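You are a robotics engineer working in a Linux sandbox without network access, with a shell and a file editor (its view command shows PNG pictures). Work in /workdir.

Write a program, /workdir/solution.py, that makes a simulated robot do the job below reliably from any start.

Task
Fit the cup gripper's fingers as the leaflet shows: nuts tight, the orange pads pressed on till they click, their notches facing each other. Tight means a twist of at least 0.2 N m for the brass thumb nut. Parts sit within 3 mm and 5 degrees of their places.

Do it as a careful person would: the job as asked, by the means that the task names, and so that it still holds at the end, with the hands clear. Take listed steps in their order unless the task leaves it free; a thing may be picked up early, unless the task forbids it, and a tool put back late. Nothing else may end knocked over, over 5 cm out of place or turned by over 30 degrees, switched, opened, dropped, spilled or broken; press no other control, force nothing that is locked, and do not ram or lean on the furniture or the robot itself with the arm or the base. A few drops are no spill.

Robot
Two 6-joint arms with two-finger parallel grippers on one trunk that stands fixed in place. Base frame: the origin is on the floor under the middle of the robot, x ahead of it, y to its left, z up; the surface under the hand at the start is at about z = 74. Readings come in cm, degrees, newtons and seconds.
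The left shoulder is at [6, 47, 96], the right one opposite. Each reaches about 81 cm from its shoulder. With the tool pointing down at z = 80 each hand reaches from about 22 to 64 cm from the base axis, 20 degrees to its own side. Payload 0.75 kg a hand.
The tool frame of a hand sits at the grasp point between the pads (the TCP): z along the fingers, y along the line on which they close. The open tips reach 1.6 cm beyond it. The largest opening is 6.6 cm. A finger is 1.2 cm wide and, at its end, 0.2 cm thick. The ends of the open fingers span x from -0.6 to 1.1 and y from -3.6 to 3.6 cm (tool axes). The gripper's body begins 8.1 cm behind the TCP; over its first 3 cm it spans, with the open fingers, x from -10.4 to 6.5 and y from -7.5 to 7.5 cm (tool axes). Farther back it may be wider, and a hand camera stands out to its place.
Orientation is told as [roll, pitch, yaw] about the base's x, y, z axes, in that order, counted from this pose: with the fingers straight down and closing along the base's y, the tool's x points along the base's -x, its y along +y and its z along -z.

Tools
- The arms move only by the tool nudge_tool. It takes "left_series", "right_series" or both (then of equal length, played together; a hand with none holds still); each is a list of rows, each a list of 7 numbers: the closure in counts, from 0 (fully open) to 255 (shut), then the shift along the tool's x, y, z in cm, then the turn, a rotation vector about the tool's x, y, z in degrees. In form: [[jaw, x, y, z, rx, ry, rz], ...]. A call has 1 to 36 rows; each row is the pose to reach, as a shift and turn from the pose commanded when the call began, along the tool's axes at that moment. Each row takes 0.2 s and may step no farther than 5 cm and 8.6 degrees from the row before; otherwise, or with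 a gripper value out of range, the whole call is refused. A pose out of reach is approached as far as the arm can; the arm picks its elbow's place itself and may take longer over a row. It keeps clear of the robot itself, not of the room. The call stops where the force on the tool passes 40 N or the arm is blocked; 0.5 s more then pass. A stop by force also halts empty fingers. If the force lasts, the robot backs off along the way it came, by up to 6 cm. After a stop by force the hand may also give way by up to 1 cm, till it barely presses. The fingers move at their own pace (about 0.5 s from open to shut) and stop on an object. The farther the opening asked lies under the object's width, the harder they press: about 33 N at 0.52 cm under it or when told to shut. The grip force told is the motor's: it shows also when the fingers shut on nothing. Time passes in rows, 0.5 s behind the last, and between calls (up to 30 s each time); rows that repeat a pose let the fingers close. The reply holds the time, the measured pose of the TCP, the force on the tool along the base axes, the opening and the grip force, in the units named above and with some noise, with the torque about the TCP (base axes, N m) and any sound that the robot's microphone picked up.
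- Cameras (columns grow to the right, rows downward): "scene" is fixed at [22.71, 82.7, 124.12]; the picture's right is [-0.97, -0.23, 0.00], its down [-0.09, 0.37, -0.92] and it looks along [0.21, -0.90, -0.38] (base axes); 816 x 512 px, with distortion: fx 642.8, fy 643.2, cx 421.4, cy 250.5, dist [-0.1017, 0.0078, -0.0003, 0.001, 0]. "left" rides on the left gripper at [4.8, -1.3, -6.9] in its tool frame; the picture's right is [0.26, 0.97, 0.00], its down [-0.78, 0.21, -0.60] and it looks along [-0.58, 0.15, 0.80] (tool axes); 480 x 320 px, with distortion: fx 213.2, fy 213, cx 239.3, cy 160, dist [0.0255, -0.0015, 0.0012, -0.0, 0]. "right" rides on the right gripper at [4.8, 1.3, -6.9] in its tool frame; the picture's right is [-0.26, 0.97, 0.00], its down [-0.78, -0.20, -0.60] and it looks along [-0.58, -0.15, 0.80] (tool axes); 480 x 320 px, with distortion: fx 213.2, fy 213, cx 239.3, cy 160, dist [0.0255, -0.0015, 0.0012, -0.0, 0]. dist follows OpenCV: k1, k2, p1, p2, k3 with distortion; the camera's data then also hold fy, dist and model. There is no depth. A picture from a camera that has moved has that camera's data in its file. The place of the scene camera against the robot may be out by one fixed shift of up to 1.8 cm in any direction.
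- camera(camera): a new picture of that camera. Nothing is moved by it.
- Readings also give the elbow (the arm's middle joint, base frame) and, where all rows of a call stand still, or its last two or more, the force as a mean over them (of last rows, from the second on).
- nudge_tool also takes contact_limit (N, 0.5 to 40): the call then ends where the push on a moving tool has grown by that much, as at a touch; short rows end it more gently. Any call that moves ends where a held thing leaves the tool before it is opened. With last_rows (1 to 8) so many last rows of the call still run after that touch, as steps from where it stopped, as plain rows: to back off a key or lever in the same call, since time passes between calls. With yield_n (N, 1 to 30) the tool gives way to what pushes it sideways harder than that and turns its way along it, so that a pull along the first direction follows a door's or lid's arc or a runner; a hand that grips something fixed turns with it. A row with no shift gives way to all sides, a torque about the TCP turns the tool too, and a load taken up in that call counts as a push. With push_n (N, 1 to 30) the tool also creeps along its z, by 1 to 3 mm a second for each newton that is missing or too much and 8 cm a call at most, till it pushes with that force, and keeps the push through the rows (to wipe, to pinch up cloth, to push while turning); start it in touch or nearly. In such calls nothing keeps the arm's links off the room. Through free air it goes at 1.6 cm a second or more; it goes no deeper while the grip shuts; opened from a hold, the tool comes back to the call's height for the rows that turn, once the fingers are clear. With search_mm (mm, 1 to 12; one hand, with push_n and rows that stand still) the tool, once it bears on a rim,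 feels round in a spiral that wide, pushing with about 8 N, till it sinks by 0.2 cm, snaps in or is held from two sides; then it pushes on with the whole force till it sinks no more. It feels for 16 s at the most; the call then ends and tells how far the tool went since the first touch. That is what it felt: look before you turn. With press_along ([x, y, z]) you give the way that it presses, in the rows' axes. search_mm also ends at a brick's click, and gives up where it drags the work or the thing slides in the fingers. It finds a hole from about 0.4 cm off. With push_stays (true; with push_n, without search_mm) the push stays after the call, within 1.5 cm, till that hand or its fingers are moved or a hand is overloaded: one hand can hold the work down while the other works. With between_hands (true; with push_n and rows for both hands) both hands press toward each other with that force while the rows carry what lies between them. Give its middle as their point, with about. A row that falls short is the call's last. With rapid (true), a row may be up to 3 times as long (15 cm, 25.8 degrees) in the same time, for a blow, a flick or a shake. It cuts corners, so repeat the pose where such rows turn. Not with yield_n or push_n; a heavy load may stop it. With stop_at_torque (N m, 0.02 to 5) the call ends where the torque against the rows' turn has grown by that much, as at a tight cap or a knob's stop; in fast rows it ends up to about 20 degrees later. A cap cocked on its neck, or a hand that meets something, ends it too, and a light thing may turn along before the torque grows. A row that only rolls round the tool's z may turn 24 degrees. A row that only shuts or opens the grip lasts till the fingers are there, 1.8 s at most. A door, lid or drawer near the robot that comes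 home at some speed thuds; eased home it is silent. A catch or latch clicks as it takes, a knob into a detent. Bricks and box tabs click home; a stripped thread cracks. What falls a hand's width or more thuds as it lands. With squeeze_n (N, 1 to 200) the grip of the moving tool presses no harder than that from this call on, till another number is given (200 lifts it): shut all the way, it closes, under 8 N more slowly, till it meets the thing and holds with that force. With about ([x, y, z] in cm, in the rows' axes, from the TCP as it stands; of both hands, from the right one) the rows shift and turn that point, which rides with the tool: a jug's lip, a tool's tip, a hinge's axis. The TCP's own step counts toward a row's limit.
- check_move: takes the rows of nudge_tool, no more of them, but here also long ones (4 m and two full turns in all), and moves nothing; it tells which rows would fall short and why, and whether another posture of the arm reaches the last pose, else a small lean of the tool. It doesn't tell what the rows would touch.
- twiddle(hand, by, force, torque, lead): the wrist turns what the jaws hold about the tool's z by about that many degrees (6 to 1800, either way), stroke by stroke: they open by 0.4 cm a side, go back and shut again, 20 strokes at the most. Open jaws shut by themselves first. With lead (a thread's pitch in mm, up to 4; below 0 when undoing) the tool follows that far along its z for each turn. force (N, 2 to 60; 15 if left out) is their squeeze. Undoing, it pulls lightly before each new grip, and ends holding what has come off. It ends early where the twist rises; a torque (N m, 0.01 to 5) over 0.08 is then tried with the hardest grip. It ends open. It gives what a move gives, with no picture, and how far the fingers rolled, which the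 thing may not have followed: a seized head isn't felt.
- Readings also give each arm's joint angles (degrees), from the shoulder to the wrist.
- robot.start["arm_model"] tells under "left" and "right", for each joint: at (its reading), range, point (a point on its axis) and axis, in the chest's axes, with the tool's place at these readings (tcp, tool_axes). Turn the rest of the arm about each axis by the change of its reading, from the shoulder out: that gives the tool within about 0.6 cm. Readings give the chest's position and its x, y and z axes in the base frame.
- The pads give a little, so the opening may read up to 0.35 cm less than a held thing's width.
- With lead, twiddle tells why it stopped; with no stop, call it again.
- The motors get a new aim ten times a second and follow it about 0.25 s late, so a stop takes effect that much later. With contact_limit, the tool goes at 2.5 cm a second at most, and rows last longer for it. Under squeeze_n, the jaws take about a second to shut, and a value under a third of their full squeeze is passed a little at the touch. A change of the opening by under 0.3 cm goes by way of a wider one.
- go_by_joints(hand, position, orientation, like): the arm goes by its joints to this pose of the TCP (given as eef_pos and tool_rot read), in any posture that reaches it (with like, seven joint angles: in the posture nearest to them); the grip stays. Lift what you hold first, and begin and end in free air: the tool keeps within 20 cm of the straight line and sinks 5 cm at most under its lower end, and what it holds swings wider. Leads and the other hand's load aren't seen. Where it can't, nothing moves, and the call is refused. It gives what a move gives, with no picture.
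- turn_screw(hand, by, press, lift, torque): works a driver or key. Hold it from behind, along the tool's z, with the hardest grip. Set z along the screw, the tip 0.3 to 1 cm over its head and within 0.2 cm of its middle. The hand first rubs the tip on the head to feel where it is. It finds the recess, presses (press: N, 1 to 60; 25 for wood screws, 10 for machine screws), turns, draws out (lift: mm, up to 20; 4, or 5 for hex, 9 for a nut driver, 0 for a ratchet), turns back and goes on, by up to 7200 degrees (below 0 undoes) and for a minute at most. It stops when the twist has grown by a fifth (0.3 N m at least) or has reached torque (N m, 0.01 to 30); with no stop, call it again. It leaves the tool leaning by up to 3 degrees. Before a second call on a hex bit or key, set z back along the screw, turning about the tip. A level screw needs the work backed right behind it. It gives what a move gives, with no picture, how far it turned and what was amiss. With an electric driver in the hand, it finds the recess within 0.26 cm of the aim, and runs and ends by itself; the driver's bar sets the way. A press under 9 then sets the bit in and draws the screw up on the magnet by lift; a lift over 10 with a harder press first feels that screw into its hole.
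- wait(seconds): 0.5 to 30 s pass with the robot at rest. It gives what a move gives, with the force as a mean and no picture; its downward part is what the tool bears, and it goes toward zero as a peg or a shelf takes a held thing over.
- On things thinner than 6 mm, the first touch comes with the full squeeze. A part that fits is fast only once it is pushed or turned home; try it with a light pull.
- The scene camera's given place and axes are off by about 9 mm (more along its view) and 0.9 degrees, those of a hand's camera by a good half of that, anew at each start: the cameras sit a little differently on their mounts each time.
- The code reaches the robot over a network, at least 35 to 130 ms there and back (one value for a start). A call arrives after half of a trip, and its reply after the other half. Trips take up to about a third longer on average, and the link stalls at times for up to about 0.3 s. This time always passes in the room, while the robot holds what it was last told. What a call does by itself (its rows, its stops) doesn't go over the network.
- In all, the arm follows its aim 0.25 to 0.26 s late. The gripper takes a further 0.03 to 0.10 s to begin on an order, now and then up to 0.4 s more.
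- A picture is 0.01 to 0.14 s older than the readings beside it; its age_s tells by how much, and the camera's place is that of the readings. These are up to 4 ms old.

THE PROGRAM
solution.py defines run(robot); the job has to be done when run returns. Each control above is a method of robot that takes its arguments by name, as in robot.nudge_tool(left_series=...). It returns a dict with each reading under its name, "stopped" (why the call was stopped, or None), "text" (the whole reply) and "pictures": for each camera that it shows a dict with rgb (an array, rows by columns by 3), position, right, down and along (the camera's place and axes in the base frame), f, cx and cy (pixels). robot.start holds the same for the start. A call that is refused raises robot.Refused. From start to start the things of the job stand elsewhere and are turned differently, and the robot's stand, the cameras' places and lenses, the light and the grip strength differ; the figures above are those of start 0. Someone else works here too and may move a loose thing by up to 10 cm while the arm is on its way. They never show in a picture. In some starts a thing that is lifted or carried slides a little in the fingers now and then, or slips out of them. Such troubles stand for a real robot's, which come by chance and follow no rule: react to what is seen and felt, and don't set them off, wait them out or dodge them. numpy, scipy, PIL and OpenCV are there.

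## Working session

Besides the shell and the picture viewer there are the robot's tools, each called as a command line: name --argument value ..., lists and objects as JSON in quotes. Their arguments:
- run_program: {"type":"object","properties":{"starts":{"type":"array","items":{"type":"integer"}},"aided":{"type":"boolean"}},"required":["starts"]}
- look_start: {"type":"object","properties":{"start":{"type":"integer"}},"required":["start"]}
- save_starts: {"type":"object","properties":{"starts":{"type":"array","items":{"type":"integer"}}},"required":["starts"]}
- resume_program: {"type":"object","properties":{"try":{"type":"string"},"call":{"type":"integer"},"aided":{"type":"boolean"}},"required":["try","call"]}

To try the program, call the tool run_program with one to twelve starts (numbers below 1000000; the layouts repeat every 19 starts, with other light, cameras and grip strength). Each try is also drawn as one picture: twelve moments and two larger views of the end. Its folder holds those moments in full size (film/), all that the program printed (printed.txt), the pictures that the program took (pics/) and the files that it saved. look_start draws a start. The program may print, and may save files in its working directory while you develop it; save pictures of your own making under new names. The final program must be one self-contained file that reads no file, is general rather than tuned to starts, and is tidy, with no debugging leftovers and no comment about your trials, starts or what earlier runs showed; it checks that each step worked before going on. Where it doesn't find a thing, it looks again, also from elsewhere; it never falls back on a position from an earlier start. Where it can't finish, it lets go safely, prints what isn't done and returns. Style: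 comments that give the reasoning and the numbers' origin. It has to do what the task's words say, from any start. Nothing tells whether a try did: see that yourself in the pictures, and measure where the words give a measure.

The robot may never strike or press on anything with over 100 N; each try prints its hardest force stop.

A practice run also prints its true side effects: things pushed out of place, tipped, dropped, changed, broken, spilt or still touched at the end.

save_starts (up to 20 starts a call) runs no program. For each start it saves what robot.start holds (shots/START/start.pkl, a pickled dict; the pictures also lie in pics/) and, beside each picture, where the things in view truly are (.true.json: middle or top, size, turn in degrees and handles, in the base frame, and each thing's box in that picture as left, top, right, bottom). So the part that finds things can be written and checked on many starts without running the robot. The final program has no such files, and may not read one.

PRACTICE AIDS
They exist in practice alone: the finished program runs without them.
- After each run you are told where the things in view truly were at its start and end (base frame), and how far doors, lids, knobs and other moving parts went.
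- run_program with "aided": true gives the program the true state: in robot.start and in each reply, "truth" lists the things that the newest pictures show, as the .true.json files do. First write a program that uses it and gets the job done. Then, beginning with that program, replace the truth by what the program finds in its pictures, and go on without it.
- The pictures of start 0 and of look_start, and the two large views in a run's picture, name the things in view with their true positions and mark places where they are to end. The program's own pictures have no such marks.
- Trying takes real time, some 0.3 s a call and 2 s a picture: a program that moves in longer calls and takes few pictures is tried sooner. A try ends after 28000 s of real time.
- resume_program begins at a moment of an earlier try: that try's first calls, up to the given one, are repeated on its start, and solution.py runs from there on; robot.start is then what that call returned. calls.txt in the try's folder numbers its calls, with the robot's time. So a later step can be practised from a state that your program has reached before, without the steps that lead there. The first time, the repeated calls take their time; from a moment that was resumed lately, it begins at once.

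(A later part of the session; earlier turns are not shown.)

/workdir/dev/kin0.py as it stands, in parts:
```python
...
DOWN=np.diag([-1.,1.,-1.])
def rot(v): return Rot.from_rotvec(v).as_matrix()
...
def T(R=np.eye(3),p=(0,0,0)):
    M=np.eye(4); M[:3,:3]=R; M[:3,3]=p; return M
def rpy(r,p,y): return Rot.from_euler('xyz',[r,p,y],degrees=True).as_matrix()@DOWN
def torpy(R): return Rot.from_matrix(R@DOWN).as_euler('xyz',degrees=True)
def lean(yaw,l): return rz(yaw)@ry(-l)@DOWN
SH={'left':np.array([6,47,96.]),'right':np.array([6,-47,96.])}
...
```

View /workdir/start0/pics/000_scene.png

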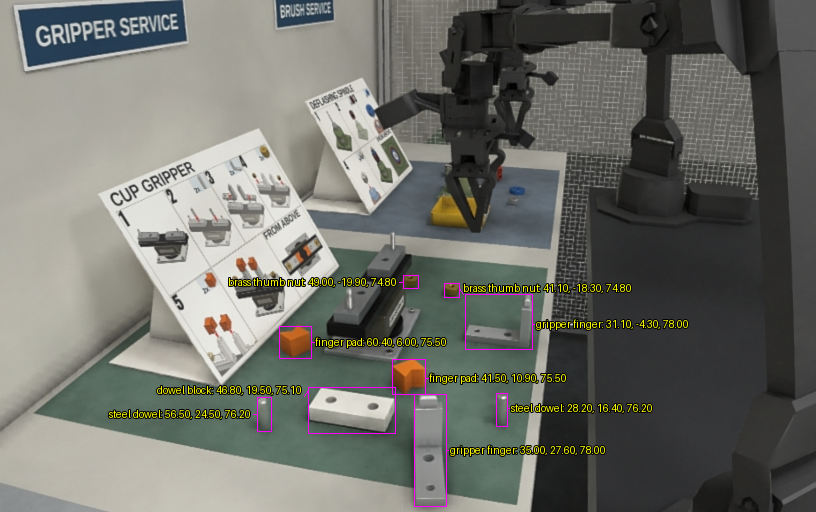

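```bash
cd /workdir && ls runs/005_start8/pics runs/004_start2/pics | head -80; cat dev/mont.py dev/err1.py; python3 dev/mont.py /tmp/m.png 4 1 $(ls runs/005_start8/pics/*.png | grep -v scene | head -16); cat runs/004_start2/printed.txt | tail -60
```

```text
runs/004_start2/pics:
000_left.json
000_left.png
000_right.json
000_right.png
000_scene.json
000_scene.png
001_scene.json
001_scene.png
004_left.json
004_left.png
007_left.json
007_left.png
009_left.json
009_left.png
011_left.json
011_left.png
013_left.json
013_left.png
016_left.json
016_left.png
018_left.json
018_left.png
020_left.json
020_left.png
023_left.json
023_left.png
025_left.json
025_left.png
027_left.json
027_left.png
032_left.json
032_left.png
035_left.json
035_left.png
037_left.json
037_left.png
042_left.json
042_left.png
044_left.json
044_left.png
046_left.json
046_left.png
049_left.json
049_left.png
051_left.json
051_left.png
056_left.json
056_left.png
060_left.json
060_left.png
063_left.json
063_left.png
107_right.json
107_right.png
112_right.json
112_right.png
115_right.json
115_right.png
117_right.json
117_right.png
122_right.json
122_right.png
127_right.json
127_right.png
129_right.json
129_right.png
131_right.json
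131_right.png
133_right.json
133_right.png
136_right.json
136_right.png
138_right.json
138_right.png
140_right.json
140_right.png
142_right.json
142_right.png
145_right.json
import sys
from PIL import Image, ImageDraw
def mont(files,out,cols=4,scale=1.0,crop=None):
    ims=[Image.open(f).convert('RGB') for f in files]
    if crop: ims=[i.crop(crop) for i in ims]
    w=int(max(i.width for i in ims)*scale); h=int(max(i.height for i in ims)*scale)
    W=Image.new('RGB',(w*cols,h*((len(ims)+cols-1)//cols)))
    for k,(i,f) in enumerate(zip(ims,files)):
        i=i.resize((int(i.width*scale),int(i.height*scale)),Image.BICUBIC)
        ImageDraw.Draw(i).text((3,3),f.split('/')[-1],fill=(255,255,0))
        W.paste(i,((k%cols)*w,(k//cols)*h))
    W.save(out)
if __name__=='__main__':
    out,cols,scale=sys.argv[1],int(sys.argv[2]),float(sys.argv[3])
    a=sys.argv[4:]; crop=None
    if ',' in a[0]: crop=tuple(map(int,a[0].split(','))); a=a[1:]
    mont(a,out,cols,scale,crop)
from vis0 import *
np.set_printoptions(suppress=True,linewidth=220,precision=2)
F=pickle.load(open('dev/fits2.pkl','rb'))
def axes(model,q):
    M=np.eye(4); A=[];P=[]
    for j in(0,1,3,4,5,6):
        a=np.array(model['axis'][j]); a=a/np.linalg.norm(a); p=np.array(model['point'][j])+[0,0,96]
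        A.append(M[:3,:3]@a); P.append(apply(M,p)); R=rot(a*np.radians(q[j]-model['at'][j])); M=M@T(R,p-R@p)
    return np.array(A),np.array(P),M
if __name__=='__main__':
 for run in('004_start2','005_start8'):
  st=pickle.load(open(f'shots/{run.split("start")[1]}/start.pkl','rb'))
  for h in('left','right'):
    G=[f for f in F if f['run']==run and f['h']==h]; rows=[]
    if len(G)<15: continue
    for f in G:
        e=f['e']; C0=Pic(e['pic']).C; d=untwist(inv(C0)@f['C']); A,P,M=axes(st['arm_model'][h],e[h+'_joint angles']); R=C0[:3,:3]
        Jq=np.r_[R.T@np.cross(A,C0[:3,3]-P).T,R.T@A.T]
        Tl=T(rpy(*e[h+'_tool_rot']),e[h+'_eef_pos'])
        ms=[((P[1]+P[2])/2,.8,1),((P[2]+P[4])/2,.7,2),(apply(Tl,[0,0,-15]),.3,4),(apply(Tl,[-1.,0,-9]),.6,5)]
        tau=np.array([sum(np.cross(p-P[j],[0,0,-9.81*m])@A[j] for p,m,l in ms if l>=j)/100 for j in range(6)])
        Jb=np.c_[np.r_[R.T,np.zeros((3,3))],np.r_[R.T@np.cross(np.eye(3),C0[:3,3]-P[1]).T,R.T]]
        rows.append((d,Jq,tau,Jb,np.linalg.inv(np.linalg.inv(f['H']/20/.3**2)+np.diag([.02,.02,.02,.001,.001,.001])**2),np.radians(np.array(e[h+'_joint angles'])[[0,1,3,4,5,6]])))
    def fit(name,fn,pr,show=False):
        Js=[fn(*r[1:4],r[5]) for r in rows]; pr=np.array(pr,float); w=np.ones(len(rows))
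        for _ in range(8):
            H=sum(wi*J.T@r[4]@J for J,r,wi in zip(Js,rows,w))+np.diag(1/pr**2); x=np.linalg.solve(H,sum(wi*J.T@r[4]@r[0] for J,r,wi in zip(Js,rows,w)))
            res=np.array([r[0]-J@x for J,r in zip(Js,rows)]); chi=np.array([e@r[4]@e for e,r in zip(res,rows)]); w=1/(1+chi/np.median(chi)/3)
        print(run,h,name,'chi',np.median(chi).round(1),'mad cm/deg',np.median(abs(res),0)*1.5*[1,1,1,57.3,57.3,57.3]); print('     ',x*np.where(pr<.2,57.3,1))
        if show: print(np.c_[res*[1,1,1,57.3,57.3,57.3],chi,[r[2] for r in rows]])
    m=[.5]*3+[.03]*3
    fit('mount+off',lambda J,t,B,q:np.c_[np.eye(6),J[:,:5]],m+[.05]*5)
    fit('+compl',lambda J,t,B,q:np.c_[np.eye(6),J[:,:5],J*t],m+[.05]*5+[.02]*6)
    fit('+base',lambda J,t,B,q:np.c_[np.eye(6),J[:,:5],B[:,:5]],m+[.05]*5+[.5]*3+[.02]*2)
    fit('+sign',lambda J,t,B,q:np.c_[np.eye(6),J[:,:5],J*t,(J*np.tanh(t/.02))[:,3:]],m+[.05]*5+[.02]*9,run[:3]=='004')
    fit('+scale',lambda J,t,B,q:np.c_[np.eye(6),J[:,:5],J*q],m+[.05]*5+[.02]*6)
goal [ 50.41 -13.69  94.81] [  0.  -28.1  94.7] rows right t 121.6 pos [50.38, -13.74, 95.26] rot [-0.1, -28.4, 95.0] F [-6.9, -2.8, -0.1] w 6.61 0.0 stop None
goal [ 43.41 -15.33  97.76] [  0.  -19.4  41. ] rows right t 123.8 pos [43.95, -15.26, 97.3] rot [-0.2, -19.4, 41.6] F [4.8, 3.9, 0.5] w 6.61 0.1 stop None
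goal [ 42.21 -10.92  98.2 ] [ -0.  -19.   53.4] rows right t 125.0 pos [41.74, -11.32, 98.75] rot [0.0, -19.1, 52.8] F [-4.0, -4.4, -1.0] w 6.61 0.1 stop None
goal [42.52 -3.23 97.43] [  0.  -11.  112.8] rows right t 127.4 pos [42.84, -3.03, 97.5] rot [-0.2, -10.8, 112.3] F [-7.3, -8.7, -3.3] w 6.61 0.1 stop None
goal [41.62 -9.94 92.68] [  0.  -29.   29.2] rows right t 130.5 pos [41.69, -9.83, 91.95] rot [-0.1, -28.3, 30.1] F [3.1, 4.3, -0.7] w 6.61 0.1 stop None
goal [44.18 -7.26 97.1 ] [  0.  -10.8  26.1] rows right t 131.9 pos [43.78, -7.19, 97.64] rot [0.4, -11.4, 26.0] F [-6.1, -4.6, -2.1] w 6.61 0.1 stop None
goal [43.12 -2.91 94.65] [ -0.  -16.9   8.4] rows right t 133.3 pos [43.26, -3.24, 94.68] rot [-0.2, -16.7, 8.9] F [-4.3, -7.9, -0.9] w 6.61 0.1 stop None
goal [ 48.51 -13.19  92.21] [ 0.  -7.2 61.7] rows right t 135.5 pos [48.14, -12.9, 92.09] rot [0.3, -7.3, 61.1] F [-2.2, -2.9, -0.3] w 6.61 0.0 stop None
goal [ 43.74 -12.35  94.29] [  0.  -15.3  20.2] rows right t 137.6 pos [44.17, -12.52, 93.76] rot [-0.2, -15.1, 20.3] F [5.2, 4.3, 0.0] w 6.61 0.2 stop None
goal [ 36. -14. 100.] [ -0.2 -15.1  20.3] rows right t 139.0 pos [35.99, -13.95, 100.27] rot [-0.1, -15.7, 20.5] F [3.1, 4.4, 0.0] w 6.61 0.0 stop None
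rows right t 140.5 pos [35.96, -14.03, 100.32] rot [-15.5, 2.9, 119.1] F [3.1, 3.0, -0.1] w 6.61 0.0 stop None
goal [37.4  -2.65 97.39] [   0.    39.1 -170.6] rows right t 143.3 pos [37.09, -2.91, 97.7] rot [0.2, 39.3, -170.1] F [-3.0, -4.8, -0.2] w 6.61 0.1 stop None
rows right t 144.9 pos [37.07, -2.73, 97.72] rot [-38.9, -5.9, 93.0] F [-0.6, -1.2, 0.3] w 6.61 0.0 stop None
goal [ 46.63 -13.79  91.67] [ 0.  -5.1 10.7] rows right t 147.9 pos [46.36, -13.59, 91.54] rot [0.3, -5.0, 10.9] F [-5.7, -4.9, 1.0] w 6.61 0.1 stop None
goal [ 36. -14. 100.] [ 0.3 -5.  10.9] rows right t 149.5 pos [36.27, -13.91, 99.42] rot [0.2, -4.7, 10.4] F [4.1, 4.7, 0.7] w 6.61 0.0 stop None
rows right t 151.1 pos [36.13, -14.04, 99.47] rot [-4.4, 0.6, 109.3] F [0.7, 1.8, -0.4] w 6.61 0.0 stop None
goal [42.06 -8.25 92.87] [  0.   24.2 162.7] rows right t 153.4 pos [42.1, -8.42, 93.48] rot [-0.4, 24.2, 162.5] F [-4.0, -5.6, -0.3] w 6.61 0.1 stop None
goal [ 36. -14. 100.] [ -0.4  24.2 162.5] rows right t 154.9 pos [36.26, -13.59, 99.42] rot [-0.1, 24.4, 163.4] F [3.6, 4.7, 0.8] w 6.61 0.0 stop None
rows right t 156.4 pos [36.01, -13.73, 99.45] rot [-24.2, -3.5, 65.1] F [1.2, 1.3, -1.7] w 6.61 0.1 stop None
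goal [ 45.08 -10.53  96.33] [  0.   31.9 -84.5] rows right t 161.2 pos [44.96, -10.19, 96.11] rot [0.0, 32.5, -84.0] F [5.6, 4.6, -0.3] w 6.61 0.0 stop None
goal [ 45.58 -11.02  97.66] [  0.   17.9 -68.7] rows right t 162.6 pos [45.62, -11.53, 98.52] rot [0.3, 18.4, -70.4] F [-5.5, -4.3, -1.5] w 6.61 0.1 stop None
rows right t 164.2 pos [45.8, -11.48, 98.46] rot [18.0, -3.4, 28.8] F [-1.5, -1.6, -0.5] w 6.61 0.2 stop None
goal [44.65 -9.17 97.42] [  0.    9.7 140.3] rows right t 168.0 pos [44.68, -9.11, 96.37] rot [0.9, 9.9, 140.8] F [4.2, 3.0, -0.3] w 6.61 0.0 stop None
goal [40.48 -5.82 91.57] [  0.   38.9 141.5] rows right t 169.6 pos [40.33, -5.48, 93.13] rot [-2.3, 38.7, 140.8] F [0.9, 1.8, 1.7] w 6.61 0.1 stop None
goal [40.21 -7.63 96.98] [  0.   32.5 161.7] rows right t 171.0 pos [40.23, -7.57, 95.76] rot [1.9, 32.6, 162.2] F [3.2, 6.7, -0.3] w 6.61 0.1 stop None
goal [ 38. -12.  98.] [  0. -10.  45.] rows right t 174.8 pos [37.99, -12.09, 98.18] rot [0.0, -10.1, 46.0] F [3.5, 4.5, 0.6] w 6.61 0.1 stop None
rows right t 175.6 pos [37.95, -12.12, 98.12] rot [0.1, -10.2, 45.8] F [3.5, 4.8, 0.7] w 6.61 0.1 stop None
rows right t 176.3 pos [37.84, -12.24, 98.1] rot [0.1, -10.2, 45.7] F [4.4, 4.7, 1.3] w 6.61 0.0 stop None
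rows right t 177.1 pos [37.77, -12.33, 98.14] rot [0.1, -10.2, 45.7] F [4.2, 3.8, 0.5] w 6.61 0.2 stop None
rows right t 177.9 pos [37.69, -12.43, 98.07] rot [0.1, -10.2, 45.7] F [4.3, 4.4, 1.0] w 6.61 0.0 stop None
rows right t 178.7 pos [37.59, -12.57, 98.08] rot [0.1, -10.2, 45.7] F [3.7, 4.2, 1.0] w 6.61 0.0 stop None
rows right t 179.4 pos [37.55, -12.61, 98.03] rot [0.1, -10.2, 45.7] F [3.5, 2.6, -0.5] w 6.61 0.1 stop None
rows right t 180.2 pos [37.55, -12.61, 98.04] rot [0.1, -10.2, 45.7] F [0.9, 0.4, -0.9] w 6.61 0.0 stop None
rows right t 180.9 pos [37.55, -12.59, 98.17] rot [0.1, -10.2, 45.7] F [-1.5, -2.8, -2.5] w 6.61 0.1 stop None
rows right t 181.7 pos [37.67, -12.44, 98.51] rot [0.1, -10.6, 45.6] F [-2.8, -3.9, -2.2] w 6.61 0.0 stop None
rows right t 182.5 pos [37.88, -12.23, 98.65] rot [0.2, -10.8, 45.6] F [-3.2, -3.1, -2.2] w 6.61 0.0 stop None
rows right t 183.2 pos [37.84, -12.3, 98.45] rot [0.2, -10.6, 45.6] F [2.8, 3.7, 1.2] w 6.61 0.1 stop None
rows right t 184.0 pos [37.83, -12.31, 98.42] rot [0.2, -10.6, 45.5] F [3.9, 2.6, 1.2] w 6.61 0.1 stop None
rows right t 184.8 pos [37.8, -12.32, 98.33] rot [0.2, -10.5, 45.4] F [3.8, 2.4, 1.0] w 6.61 0.1 stop None
rows right t 185.5 pos [37.79, -12.32, 98.33] rot [0.2, -10.5, 45.2] F [3.4, 3.6, 1.0] w 6.61 0.1 stop None
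rows right t 186.3 pos [37.64, -12.23, 98.33] rot [0.3, -10.5, 45.2] F [3.0, 3.3, 1.2] w 6.61 0.0 stop None
rows right t 187.0 pos [37.47, -12.06, 98.33] rot [0.3, -10.5, 45.2] F [2.8, 3.5, 1.2] w 6.61 0.0 stop None
rows right t 187.8 pos [37.46, -12.07, 98.33] rot [0.3, -10.5, 45.2] F [2.2, 1.7, -0.3] w 6.61 0.1 stop None
rows right t 188.6 pos [37.46, -12.07, 98.33] rot [0.3, -10.5, 45.2] F [2.2, 2.2, 0.6] w 6.61 0.1 stop None
rows right t 189.3 pos [37.46, -12.07, 98.33] rot [0.3, -10.5, 45.2] F [3.3, 3.5, 1.1] w 6.61 0.1 stop None
rows right t 190.1 pos [37.53, -12.2, 98.28] rot [0.2, -10.5, 45.2] F [2.6, 2.6, 0.3] w 6.61 0.0 stop None
rows right t 190.8 pos [37.74, -12.37, 98.25] rot [0.2, -10.5, 45.2] F [2.4, 3.7, -0.4] w 6.61 0.0 stop None
rows right t 191.6 pos [37.74, -12.38, 98.25] rot [0.2, -10.4, 45.2] F [2.6, 3.2, 0.3] w 6.61 0.2 stop None
rows right t 192.4 pos [37.73, -12.38, 98.21] rot [0.2, -10.5, 45.2] F [3.7, 3.5, 0.8] w 6.61 0.1 stop None
rows right t 193.1 pos [37.72, -12.38, 98.21] rot [0.2, -10.5, 45.2] F [2.8, 1.1, 0.7] w 6.61 0.1 stop None
rows right t 193.9 pos [37.8, -12.32, 98.24] rot [0.2, -10.8, 45.2] F [2.6, 2.3, 1.3] w 6.61 0.0 stop None
rows right t 194.7 pos [37.8, -12.27, 98.17] rot [0.2, -10.9, 45.2] F [2.7, 2.4, 1.2] w 6.61 0.0 stop None
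rows right t 195.4 pos [37.78, -12.3, 98.0] rot [0.2, -10.9, 45.2] F [2.1, 1.7, 2.1] w 6.61 0.1 stop None
rows right t 196.2 pos [37.77, -12.3, 98.0] rot [0.2, -10.9, 45.2] F [0.2, -0.8, -0.4] w 6.61 0.1 stop None
rows right t 196.9 pos [37.71, -12.34, 97.97] rot [0.2, -10.7, 45.2] F [0.1, -0.9, -0.3] w 6.61 0.1 stop None
rows right t 197.7 pos [37.65, -12.42, 97.95] rot [0.2, -10.4, 45.2] F [-0.9, -1.0, -0.2] w 6.61 0.1 stop None
rows right t 198.5 pos [37.59, -12.48, 97.96] rot [0.2, -10.2, 45.2] F [0.8, -0.2, -1.1] w 6.61 0.1 stop None
rows right t 199.2 pos [37.5, -12.55, 97.95] rot [0.2, -9.9, 45.2] F [0.6, -0.4, -1.8] w 6.61 0.0 stop None
rows right t 200.0 pos [37.59, -12.43, 97.99] rot [0.2, -10.3, 45.2] F [1.1, -0.5, 0.4] w 6.61 0.1 stop None
goal [ 25. -45. 102.] [0. 0. 0.] rows right t 203.0 pos [25.14, -44.68, 101.95] rot [1.2, -0.4, 0.1] F [2.9, 1.4, 1.6] w 6.61 0.0 stop None
```

View /tmp/m.png

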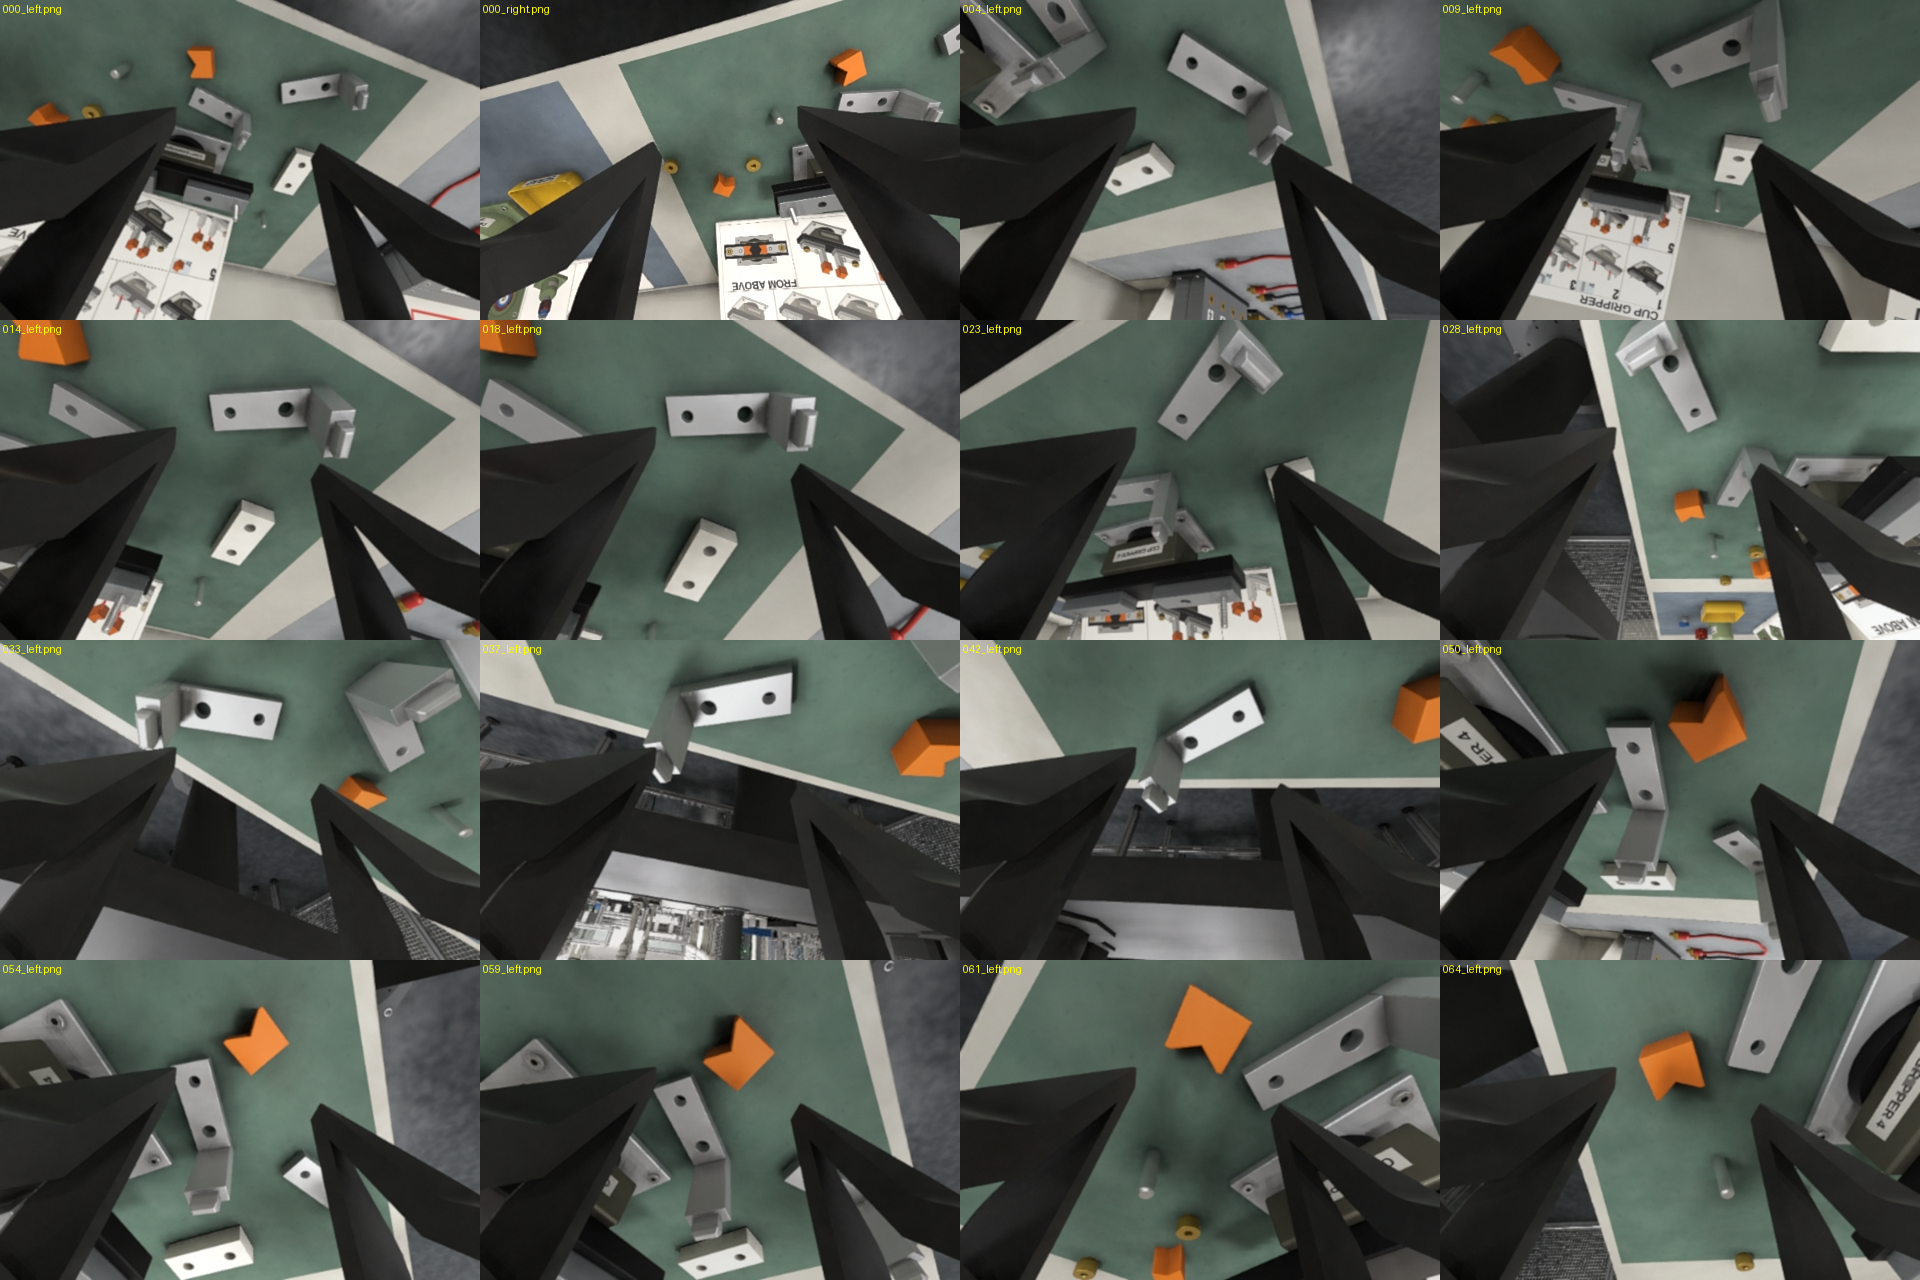

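```bash
cd /workdir && python3 - <<'E'
import pickle,numpy as np
np.set_printoptions(suppress=True,linewidth=200,precision=4)
for s in (2,8):
    d=pickle.load(open(f'shots/{s}/start.pkl','rb'))
    if s==2: print([k for k in d])
    for h in('left','right'):
        m=d['arm_model'][h]
        for k,v in m.items(): print(s,h,k,np.array(v).tolist())
        print(d[h+'_eef_pos'],d[h+'_tool_rot'],d[h+'_joint angles'])
    print(d['chest position'],d['chest axes'])
M=pickle.load(open('runs/004_start2/moves.pkl','rb'))
print(M[3][2]['text'])
print({k:v for k,v in d['pictures']['left'].items() if k!='rgb'})
E
```

```text
['stopped', 'text', 'time_s', 'left_eef_pos', 'left_tool_rot', 'left_ft_force', 'left_moment', 'left_grip_width', 'left_grasp_force', 'left_joint angles', 'left_elbow', 'right_eef_pos', 'right_tool_rot', 'right_ft_force', 'right_moment', 'right_grip_width', 'right_grasp_force', 'right_joint angles', 'right_elbow', 'chest position', 'chest axes', 'pictures', 'arm_model']
2 left at [60.43, 16.19, 0.0, 68.13, 0.07, 97.0, 60.1]
2 left range [[-175.0, 175.0], [-104.0, 70.0], [0.0, 0.0], [2.0, 178.0], [-175.0, 175.0], [-105.0, 126.0], [-175.0, 175.0]]
2 left point [[6.0, 47.0, -4.8], [6.0, 47.0, 0.0], [6.0, 47.0, 0.0], [12.95, 34.75, 27.15], [22.77, 17.44, 29.13], [27.68, 8.79, 30.12], [27.55, 8.99, 19.65]]
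2 left axis [[0.0, 0.0, -1.0], [0.8698, 0.4935, 0.0], [0.0, 0.0, 0.0], [0.8698, 0.4935, 0.0], [-0.491, 0.8655, -0.099], [0.8698, 0.4934, -0.0012], [0.0123, -0.0193, 0.9997]]
2 left slides [False, False, False, False, False, False, False]
2 left tcp [27.44, 9.17, 10.15]
2 left tool_axes [[-0.9999, 0.005, 0.0116], [0.0052, 0.9998, 0.0193], [-0.0115, 0.0193, -0.9997]]
[27.47, 9.18, 106.16] [1.1, 0.7, -0.3] [60.4, 16.2, 0.0, 68.1, 0.1, 97.0, 60.1]
2 right at [40.84, 8.81, 0.0, 88.96, 0.03, 83.51, 40.52]
2 right range [[-175.0, 175.0], [-104.0, 70.0], [0.0, 0.0], [2.0, 178.0], [-175.0, 175.0], [-105.0, 126.0], [-175.0, 175.0]]
2 right point [[6.0, -47.0, -4.81], [6.0, -47.0, 0.0], [6.0, -47.0, 0.0], [13.93, -40.15, 28.73], [28.92, -27.19, 26.03], [36.42, -20.71, 24.68], [36.24, -20.86, 14.21]]
2 right axis [[0.0, 0.0, 1.0], [-0.6539, 0.7566, 0.0], [0.0, 0.0, 0.0], [-0.6539, 0.7566, 0.0], [0.7496, 0.6479, -0.1351], [-0.6539, 0.7566, 0.0005], [-0.0172, -0.0142, -0.9998]]
2 right slides [False, False, False, False, False, False, False]
2 right tcp [36.08, -20.99, 4.71]
2 right tool_axes [[-0.9999, -0.0045, 0.0165], [-0.0048, 0.9999, -0.0141], [-0.0164, -0.0142, -0.9998]]
[36.09, -21.01, 100.72] [-0.8, 0.9, 0.3] [40.8, 8.8, 0.0, 89.0, 0.0, 83.5, 40.5]
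[0.0, 0.01, 96.01] [[1.0, 0.0, 0.0], [0.0, 1.0, 0.0], [0.0, 0.0, 1.0]]
8 left at [53.51, 24.4, 0.0, 66.27, 0.05, 90.78, 53.22]
8 left range [[-175.0, 175.0], [-104.0, 70.0], [0.0, 0.0], [2.0, 178.0], [-175.0, 175.0], [-105.0, 126.0], [-175.0, 175.0]]
8 left point [[6.0, 47.0, -4.8], [6.0, 47.0, 0.0], [6.0, 47.0, 0.0], [16.6, 32.68, 24.86], [28.49, 16.6, 24.63], [34.44, 8.56, 24.51], [34.27, 8.77, 14.04]]
8 left axis [[0.0, 0.0, -1.0], [0.8039, 0.5947, 0.0], [0.0, 0.0, 0.0], [0.8039, 0.5947, 0.0], [-0.5947, 0.8039, 0.0117], [0.8039, 0.5947, -0.0009], [0.0158, -0.0199, 0.9997]]
8 left slides [False, False, False, False, False, False, False]
8 left tcp [34.13, 8.96, 4.54]
8 left tool_axes [[-0.9999, 0.004, 0.0151], [0.0043, 0.9998, 0.0198], [-0.015, 0.0199, -0.9997]]
[34.14, 8.97, 100.54] [1.1, 0.9, -0.2] [53.5, 24.4, 0.0, 66.3, 0.0, 90.8, 53.2]
8 right at [51.4, 14.23, 0.0, 81.43, 0.03, 85.53, 51.2]
8 right range [[-175.0, 175.0], [-104.0, 70.0], [0.0, 0.0], [2.0, 178.0], [-175.0, 175.0], [-105.0, 126.0], [-175.0, 175.0]]
8 right point [[6.0, -47.0, -4.81], [6.0, -47.0, 0.0], [6.0, -47.0, 0.0], [14.2, -36.72, 27.61], [26.62, -21.17, 25.64], [32.83, -13.39, 24.65], [32.69, -13.56, 14.18]]
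8 right axis [[0.0, 0.0, 1.0], [-0.7815, 0.6239, 0.0], [0.0, 0.0, 0.0], [-0.7815, 0.6239, 0.0], [0.6209, 0.7777, -0.0987], [-0.7815, 0.624, 0.0006], [-0.0134, -0.0158, -0.9998]]
8 right slides [False, False, False, False, False, False, False]
8 right tcp [32.57, -13.71, 4.68]
8 right tool_axes [[-0.9999, -0.0026, 0.0126], [-0.0028, 0.9999, -0.0158], [-0.0126, -0.0158, -0.9998]]
[32.57, -13.69, 100.68] [-0.9, 0.7, 0.2] [51.4, 14.2, 0.0, 81.4, 0.0, 85.5, 51.2]
[-0.0, 0.01, 96.01] [[1.0, 0.0004, 0.0], [-0.0004, 1.0, 0.0], [0.0, 0.0, 1.0]]
time_s: 7.8
left_eef_pos: [49.93, 11.22, 93.07]
left_tool_rot: [-1.3, -25.3, -93.6]
left_ft_force: [-0.6, 0.7, -3.0]
left_moment: [0.04, -0.02, 0.06]
left_grip_width: 6.59
left_grasp_force: 0.1
left_joint angles: [31.3, 37.5, 0.0, 62.2, 24.3, 70.9, -68.8]
left_elbow: [25.69, 34.99, 116.31]
right_eef_pos: [25.03, -44.69, 101.83]
right_tool_rot: [0.4, -0.2, 0.1]
right_ft_force: [1.9, 1.0, 0.8]
right_moment: [0.01, -0.08, -0.07]
right_grip_width: 6.61
right_grasp_force: 0.1
right_joint angles: [6.5, -31.9, 0.0, 127.3, 0.4, 84.4, 6.4]
right_elbow: [-4.63, -48.27, 124.69]
left joints allow a turn about the tool's z of: [100.0, -240.0]
chest position: [0.0, 0.01, 96.01]
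chest axes: [[1.0, 0.0, 0.0], [0.0, 1.0, 0.0], [0.0, 0.0, 1.0]]
{'position': array([ 29.53,   7.58, 107.48]), 'right': array([-0.2535,  0.967 ,  0.0235]), 'down': array([0.7852, 0.1915, 0.5889]), 'along': array([ 0.565 ,  0.1678, -0.8079]), 'f': 213.2, 'cx': 239.3, 'cy': 160.0, 'fy': 213.0, 'dist': array([ 0.0255, -0.0015,  0.0012, -0.    ,  0.    ]), 'model': 'radial', 'age_s': 0.036}
```

```bash
cd /workdir && cat > dev/kin1.py <<'E'
import numpy as np
from kin0 import *
def Rax(i,a):
    a=np.asarray(a,float); R=np.zeros(a.shape+(3,3)); j,k=(i+1)%3,(i+2)%3
    R[...,i,i]=1; R[...,j,j]=R[...,k,k]=np.cos(a); R[...,k,j]=np.sin(a); R[...,j,k]=-np.sin(a); return R
def fk(h,q,jac=False):
    R1=Rax(2,q[0]); R2=R1@Rax(1,q[1]); R3=R2@Rax(1,q[2]); R4=R3@Rax(2,q[3]); R5=R4@Rax(1,q[4]); R6=R5@Rax(2,q[5])
    S=SH[h]; E=S+R2@[6,0,30]; W=E+30*R3[:,2]; p=W+19.97*R6[:,2]
    if jac:
        A=np.array([R1[:,2],R1[:,1],R1[:,1],R3[:,2],R4[:,1],R6[:,2]]); P=np.array([S,S,E,W,W,W])
        return np.r_[np.cross(A,p-P).T,A.T],A,P
    return T(R6,p)
def ikq(h,M):
    W=M[:3,3]-19.97*M[:3,2]-SH[h]; d=np.linalg.norm(W); L=np.hypot(6,30); o=np.arctan2(6,30)
    a1=np.arctan2(W[1],W[0]); up=np.arccos(W[2]/d)-np.arccos(np.clip((L*L+d*d-900)/(2*L*d),-1,1)); e=np.arccos(np.clip((d*d-L*L-900)/(60*L),-1,1))
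    a2=up-o; a4=e+o; N=(Rax(2,a1)@Rax(1,a2+a4)).T@M[:3,:3]
    return np.array([a1,a2,a4,np.arctan2(N[1,2],N[0,2]),np.arccos(N[2,2]),np.arctan2(N[2,1],-N[2,0])])
def qread(h,o):
    q=np.radians(np.array(o[h+'_joint angles'])[[0,1,3,4,5,6]]); s=1 if h=='right' else -1
    return q*[s,1,1,s,1,s]
def pose(h,o): return T(rpy(*o[h+'_tool_rot']),o[h+'_eef_pos'])
E
cat > dev/play1.py <<'E'
from kin1 import *
import sys
np.set_printoptions(suppress=True,linewidth=220,precision=2)
run=sys.argv[1]; st=pickle.load(open(f'shots/{run.split("start")[1]}/start.pkl','rb'))
M=pickle.load(open(f'runs/{run}/moves.pkl','rb'))
for h in('left','right'):
    C=T(DOWN,pose(h,st)[:3,3]); 
    C=pose(h,st)
    for hh,rows,o in M:
        if hh!=h: continue
        r=np.array(rows[-1]); C0=C; C=C@T(rot(np.radians(r[4:])),r[1:4]); P=pose(h,o); q=ikq(h,P); qc=ikq(h,C)
        J=fk(h,q,True)[0]; tau=J.T@np.r_[np.array(o[h+'_ft_force'])/100,o[h+'_moment']]
        print(h,len(rows),'chk',np.degrees(abs(q-qread(h,o)).max()).round(2),'dq',np.degrees(qc-ikq(h,C0)),'lag',np.degrees(qc-q),'tau',tau)
E
python3 dev/play1.py 004_start2 | cut -c1-200 | awk 'NR<30 || (NR>46 && NR<80)'
```

```text
left 8 chk 0.09 dq [  7.31   1.29  23.52   8.37 -57.97  45.38] lag [-0.13  0.76  0.24  0.47 -0.45 -0.03] tau [-0.49 -1.17 -1.1  -0.15 -0.33 -0.07]
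left 5 chk 0.22 dq [ 10.37  20.65 -27.64 -20.45  17.81  45.97] lag [-0.01  0.22 -0.52  0.39 -0.08  0.24] tau [-0.35  0.91  2.4   0.1   1.62  0.  ]
left 5 chk 0.11 dq [ 11.39  -2.16  -1.83 -11.96  13.86  37.97] lag [-0.04 -1.51 -0.05  0.21 -0.14  0.46] tau [ 0.15  1.71  1.2   0.32  0.22 -0.05]
left 3 chk 0.22 dq [ -3.33  -2.53  -7.21  11.22   8.39 -17.28] lag [-0.07 -1.46 -0.07  0.45 -0.32 -0.38] tau [-0.29  1.54  1.03  0.03  0.19  0.09]
left 5 chk 0.33 dq [ -9.15   9.84 -14.2   -0.29   5.85   4.2 ] lag [ 0.14  0.36 -0.77  0.15  0.25  0.63] tau [-0.41  1.66  2.77  0.09  2.17 -0.04]
left 15 chk 0.09 dq [  -8.95   -1.13   12.47   28.06   -8.96 -117.38] lag [-0.22  0.34 -0.46  0.47  0.1  -0.33] tau [0.83 0.31 1.66 0.14 1.45 0.06]
left 7 chk 0.13 dq [  1.69 -15.86  31.66  -2.44 -32.44  35.92] lag [ 0.11 -1.05  0.47  0.48 -0.38  0.19] tau [-0.32  0.43 -1.63 -0.02 -1.16 -0.05]
left 8 chk 0.11 dq [-11.66  20.25 -44.47  11.78  45.86 -57.8 ] lag [-0.2   0.01 -0.    0.31  0.1  -0.5 ] tau [1.16 0.97 2.24 0.   2.04 0.07]
left 10 chk 0.3 dq [  9.7  -18.09  30.09 -19.47 -32.43  72.2 ] lag [ 0.19 -1.04  0.1  -0.03  0.28  0.65] tau [-0.05 -0.38 -1.82  0.07 -1.23  0.01]
left 4 chk 0.22 dq [  4.61  12.35 -15.58 -11.7    4.6   29.23] lag [ 0.15  0.54 -0.9   0.03  0.14  0.22] tau [-0.02  0.62  2.16  0.07  1.66 -0.06]
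left 10 chk 0.11 dq [ -8.29  11.49 -17.99  26.36  19.03 -82.05] lag [-0.21 -0.07  0.16  0.21 -0.45 -0.31] tau [ 0.43  0.98  2.1  -0.1   1.95  0.07]
left 7 chk 0.18 dq [  0.33 -42.    54.31   1.1  -11.68  -4.03] lag [ 0.17 -1.11  0.7   0.05 -0.02  0.13] tau [ 0.05 -0.29 -1.61  0.31 -1.02  0.08]
left 5 chk 0.23 dq [  0.   0.   0.   0.   0. 100.] lag [ 0.07 -0.66  0.01  0.12  0.31  1.03] tau [ 0.07  0.34 -1.28  0.14 -1.1  -0.06]
left 7 chk 0.19 dq [ 25.48  25.03 -26.44 -53.67   3.92  50.25] lag [-0.05  0.04 -0.09  0.07 -0.46  0.35] tau [-1.11  0.96  2.1   0.23  1.38 -0.04]
left 8 chk 0.21 dq [-15.62  10.51 -17.21  30.45  -5.89 -73.34] lag [-0.19  0.18 -0.31  0.47  0.01 -0.54] tau [0.42 1.24 2.61 0.16 2.   0.02]
left 6 chk 0.14 dq [ -9.31 -26.4   44.75  27.57 -24.46 -55.27] lag [-0.02 -1.03  0.5   0.43 -0.27 -0.65] tau [-0.4  -0.21 -1.92  0.13 -1.15 -0.01]
left 4 chk 0.09 dq [  0.99 -19.22  14.06  -2.63   4.35   4.15] lag [ 0.38 -0.79  0.33  0.01  0.2   0.5 ] tau [-0.31 -0.16 -1.4   0.08 -0.88 -0.02]
left 5 chk 0.18 dq [  0.   0.   0.   0.   0. 100.] lag [ 0.12 -0.5   0.03  0.1  -0.03  0.93] tau [-0.05  0.43 -0.92  0.05 -0.72 -0.05]
left 9 chk 0.12 dq [ -6.05  16.98 -11.29   9.44   9.35  46.26] lag [-0.26  0.49 -0.5   0.35  0.09  0.29] tau [ 0.41 -0.04  1.42 -0.3   0.96 -0.09]
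left 5 chk 0.12 dq [  0.21  16.41 -23.46  -7.34  -5.11  27.62] lag [ 0.25  0.24 -0.    0.18 -0.65  0.11] tau [ 0.61  0.27  1.69 -0.05  1.25 -0.01]
left 10 chk 0.1 dq [  4.06   9.48 -32.74 -12.21  47.4  -45.14] lag [ 0.24 -0.11  0.33  0.02 -0.46 -0.47] tau [ 0.3   1.82  2.82 -0.13  2.15  0.04]
left 7 chk 0.17 dq [ -7.23   6.24  -3.81   9.49 -14.76  30.85] lag [ 0.05 -0.09  0.44  0.09 -0.4   0.41] tau [ 0.83  0.3   1.32  0.02  1.51 -0.07]
left 4 chk 0.11 dq [  5.1   -0.47   6.19  -3.33   1.07 -12.31] lag [ 0.33 -0.72  0.39 -0.03 -0.26 -0.38] tau [0.48 0.42 0.36 0.14 0.14 0.07]
left 6 chk 0.07 dq [  3.36 -36.32  45.29   0.21  -9.56   0.35] lag [ 0.56 -0.93  0.43  0.2   0.04  0.5 ] tau [-0.1  -0.01 -1.5   0.09 -1.05 -0.1 ]
left 5 chk 0.13 dq [   0.    0.    0.    0.    0. -100.] lag [ 0.31 -0.75  0.16  0.13  0.02 -0.71] tau [-0.49  0.06 -1.22  0.04 -0.89  0.06]
left 16 chk 0.3 dq [   8.44   28.71  -34.84  -14.09   11.88 -107.57] lag [ 0.22  0.26 -0.34  0.1  -0.13 -0.52] tau [0.34 0.54 1.86 0.14 1.58 0.08]
left 4 chk 0.15 dq [ -2.6  -23.18  25.65   0.    -2.27  -2.78] lag [-0.27 -0.61 -0.24  0.12  0.55 -0.56] tau [-0.03 -0.43 -1.98  0.09 -1.38  0.06]
left 5 chk 0.22 dq [  0.   0.   0.   0.   0. 100.] lag [-0.19 -0.43 -0.51  0.28  0.12  0.57] tau [-0.1   0.26 -0.08 -0.09 -0.23 -0.04]
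left 5 chk 0.31 dq [  4.56  22.59 -37.33  -5.92   9.6   27.62] lag [-0.03  0.08 -0.44  0.18  0.07  0.31] tau [ 0.14  0.96  2.3   0.09  2.04 -0.08]
left 1 chk 0.07 dq [ 0.27 -0.01  0.02 -0.05 -0.01  0.28] lag [ 0.11 -0.46  0.26  0.37 -0.15  0.14] tau [-0.14 -0.25 -1.29 -0.09 -0.81 -0.06]
left 1 chk 0.07 dq [-0.13  0.   -0.01  0.03  0.   -0.14] lag [-0.02 -0.43  0.15  0.39  0.03 -0.  ] tau [-0.25 -0.8  -1.69 -0.09 -0.85  0.02]
left 1 chk 0.07 dq [-0.13  0.01 -0.01  0.03  0.   -0.14] lag [-0.15 -0.43  0.14  0.42  0.04 -0.14] tau [ 0.32 -0.24 -0.86  0.13 -0.48 -0.01]
left 1 chk 0.09 dq [-0.27  0.01 -0.02  0.05  0.01 -0.28] lag [-0.35 -0.39  0.09  0.48  0.05 -0.45] tau [-0.    0.49  0.09  0.05 -0.19  0.05]
left 1 chk 0.13 dq [-0.27  0.01 -0.02  0.05  0.01 -0.28] lag [-0.3  -0.35  0.03  0.49  0.07 -0.5 ] tau [-0.07 -0.09 -0.57 -0.05 -0.41  0.03]
left 1 chk 0.11 dq [-0.4   0.02 -0.04  0.08  0.01 -0.42] lag [-0.39 -0.33  0.02  0.51  0.07 -0.6 ] tau [ 0.32 -0.14 -0.7   0.13 -0.5   0.05]
left 1 chk 0.13 dq [ 0.66 -0.04  0.06 -0.13 -0.02  0.7 ] lag [ 0.2  -0.35  0.05  0.37  0.06  0.13] tau [ 0.28 -0.58 -1.45  0.07 -0.8  -0.06]
left 1 chk 0.12 dq [ 0.    0.07  0.09  0.   -0.16 -0.  ] lag [ 0.19 -0.29  0.16  0.37 -0.11  0.12] tau [ 0.06 -0.24 -1.12  0.05 -0.69 -0.01]
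left 1 chk 0.19 dq [ 0.    0.07  0.09  0.   -0.16 -0.  ] lag [ 0.19 -0.16  0.07  0.36  0.05  0.12] tau [-0.48 -0.45 -1.61 -0.22 -0.94 -0.05]
left 1 chk 0.17 dq [ 0.    0.07  0.09  0.   -0.16 -0.  ] lag [ 0.18 -0.1   0.18  0.36 -0.12  0.11] tau [-0.57 -0.42 -1.39 -0.26 -0.79 -0.04]
left 1 chk 0.13 dq [ 0.    0.14  0.17  0.   -0.32 -0.  ] lag [ 0.19  0.    0.29  0.36 -0.24  0.11] tau [-0.45 -0.46 -0.97 -0.21 -0.48 -0.03]
left 1 chk 0.14 dq [ 0.    0.14  0.17  0.   -0.31 -0.  ] lag [ 0.18  0.17  0.26  0.36 -0.28  0.1 ] tau [-0.53 -0.93 -1.48 -0.25 -0.63 -0.07]
left 1 chk 0.24 dq [-0.   -0.07 -0.09 -0.    0.16  0.  ] lag [ 0.17  0.13  0.07  0.36 -0.05  0.09] tau [-0.09 -0.34 -0.57 -0.07 -0.33 -0.02]
left 1 chk 0.15 dq [-0.   -0.07 -0.09 -0.    0.16  0.  ] lag [ 0.17  0.03  0.02  0.37 -0.11  0.09] tau [ 0.03  0.19 -0.19 -0.03 -0.27 -0.07]
left 1 chk 0.2 dq [-0.   -0.14 -0.17 -0.    0.32  0.  ] lag [ 0.13 -0.08 -0.22  0.38  0.06  0.05] tau [-0.07  0.74  0.38 -0.04 -0.06 -0.02]
left 1 chk 0.1 dq [-0.   -0.14 -0.18 -0.    0.32  0.  ] lag [ 0.12 -0.29 -0.22  0.4  -0.13  0.04] tau [-0.16  0.89  0.9  -0.05  0.22 -0.05]
left 1 chk 0.13 dq [-0.   -0.21 -0.27 -0.    0.48  0.  ] lag [ 0.09 -0.47 -0.52  0.42 -0.05  0.01] tau [-0.11  0.82  0.75 -0.07  0.15 -0.04]
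left 1 chk 0.17 dq [ 0.    0.34  0.45  0.   -0.79 -0.  ] lag [ 0.14 -0.07 -0.12  0.39 -0.26  0.06] tau [-0.27 -0.03 -0.16 -0.12 -0.04 -0.05]
left 12 chk 0.13 dq [ 41.54 -47.25  42.31  -0.27  15.3   -3.77] lag [-0.4   0.13 -0.02  1.03  0.1  -0.52] tau [ 0.02 -0.24 -1.13 -0.   -0.59 -0.02]
left 1 chk 0.17 dq [-0.66  0.1  -0.05  1.03  0.77 -0.76] lag [-0.91  0.3  -0.16  1.19  0.41 -1.25] tau [ 0.2   0.02 -0.7   0.28 -0.55  0.06]
right 9 chk 0.12 dq [-34.82 -40.61  37.91   0.02   1.49 -34.52] lag [-0.65 -0.12 -0.18 -0.35  0.74 -0.71] tau [ 0.05 -0.18 -1.    0.06 -0.54  0.03]
right 14 chk 0.12 dq [ 22.42  55.08 -41.86  24.82 -30.77 -63.77] lag [ 0.37  0.36 -0.43  0.11 -0.27 -0.24] tau [ 0.3   0.07  1.27 -0.11  0.82  0.03]
right 5 chk 0.16 dq [ 12.93 -19.73  17.02  -5.64  -2.15  15.63] lag [ 0.25 -0.81  0.43 -0.1  -0.    0.56] tau [-1.02  0.07 -1.31 -0.19 -0.94 -0.05]
right 5 chk 0.14 dq [  0.   0.   0.   0.   0. 100.] lag [ 0.22 -0.59  0.2   0.08 -0.15  0.24] tau [-0.07  0.3  -0.64  0.04 -0.54 -0.03]
right 7 chk 0.11 dq [ 20.94   8.47  -1.87 -55.92   6.5   26.18] lag [ 0.16  0.3  -0.15 -0.02 -0.27  0.21] tau [-0.42 -0.46  0.74  0.05  0.67 -0.04]
right 6 chk 0.09 dq [-20.69  18.43 -41.44  35.94  30.   -60.62] lag [-0.07  0.38 -0.39  0.14 -0.2  -0.56] tau [0.06 0.78 2.14 0.03 1.51 0.05]
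right 13 chk 0.13 dq [ -16.12    4.78   11.03   28.85  -13.74 -116.99] lag [-0.28  0.24 -0.52 -0.17  0.16 -0.2 ] tau [ 0.69  0.44  1.8  -0.2   1.29  0.04]
right 6 chk 0.16 dq [ 10.47 -23.04  20.21  -0.57  -2.26  10.76] lag [ 0.26 -1.02  0.45  0.03  0.02  0.44] tau [-0.66  0.23 -1.16  0.01 -0.99 -0.02]
right 5 chk 0.18 dq [  0.   0.   0.   0.   0. 100.] lag [ 0.23 -0.82  0.27 -0.05 -0.13  0.96] tau [-0.22  0.24 -0.88 -0.02 -0.74 -0.06]
right 8 chk 0.1 dq [ 20.15  33.31 -52.05 -38.01  22.07  62.82] lag [ 0.18 -0.25  0.56 -0.04 -0.44  0.66] tau [-0.92  1.26  2.38 -0.13  2.06 -0.07]
right 5 chk 0.2 dq [ -3.45 -29.97  43.8    0.02 -14.23  -0.88] lag [-0.26 -0.94  0.56  0.04 -0.12 -0.29] tau [ 0.2   0.09 -1.44 -0.01 -1.13  0.05]
right 5 chk 0.16 dq [   0.    0.    0.    0.    0. -100.] lag [-0.2  -0.83  0.34  0.02 -0.32 -0.9 ] tau [ 0.1   0.46 -0.41  0.09 -0.53  0.11]
right 7 chk 0.1 dq [-24.88  18.06 -16.13  38.23  -9.39 -53.77] lag [ 0.01  0.21 -0.53  0.09  0.15 -0.44] tau [ 0.98  0.09  1.69 -0.01  1.42  0.05]
```

```bash
cd /workdir && cat dev/kin0.py > solution.py && sed -n '3,100p' dev/kin1.py >> solution.py && cat >> solution.py <<'E'
def run(robot):
    h='left'; log=[]; rng=np.random.default_rng(0)
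    def rec(tag,C,o):
        log.append((tag,C.copy(),{k:v for k,v in o.items() if k!='pictures'}))
    st={}
    def rows(tag,qs,**kw):
        C=st['C']; out=[]
        for q in qs:
            D=np.linalg.inv(C)@fk(h,q); out.append([0,*map(float,D[:3,3]),*map(float,Rot.from_matrix(D[:3,:3]).as_rotvec(degrees=True))])
        o=robot.nudge_tool(left_series=out,**kw); st['C']=fk(h,qs[-1]); rec(tag,st['C'],o); return o
    print(robot.check_move(left_series=[[0,0,0,0,0,0,0]]))
    print(robot.check_move(left_series=[[0,-80,0,0,0,0,0]]))
    for k,M in enumerate((T(lean(-20,0),[36,18,92]),T(lean(-30,28),[52,8,97]))):
        o=robot.go_by_joints(hand=h,position=M[:3,3].tolist(),orientation=torpy(M[:3,:3]).tolist()); st['C']=M; rec('gbj',M,o); print(o['text'][:400])
        q0=ikq(h,M); sg=np.array([1,1,-1,1,1,1])
        for a in list(range(1,11))+list(range(9,-11,-1))+list(range(-9,11)):
            rows('ramp',[q0+np.radians(.14*a)*sg])
        for i in range(4): rec('wait',st['C'],robot.wait(seconds=2))
        for i in range(16):
            d=np.radians(rng.uniform(1,3,6)*rng.choice([-1,1],6)); rows('away',[q0+d/2,q0+d])
            n=(1,2,4,8)[i%4]; rows('back%d'%n,[q0+d*(1-(j+1)/n) for j in range(n)])
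        for i in range(16):
            d=np.radians(rng.uniform(1,3,6)*rng.choice([-1,1],6)); rows('away',[q0+d/2,q0+d])
            A=np.radians([.5,1.,.7,.6,.6,.7])*sg; m=(1,2)[i%2]; n=(6,12)[i//2%2]
            rows('dith%d_%d'%(m,n),[q0+A*(-1)**j*(1.3-1.0*j/n) for j in range(n) for _ in range(m)]+[q0])
    pickle.dump(log,open('fr.pkl','wb'))
E
```

```text
(no output)
```

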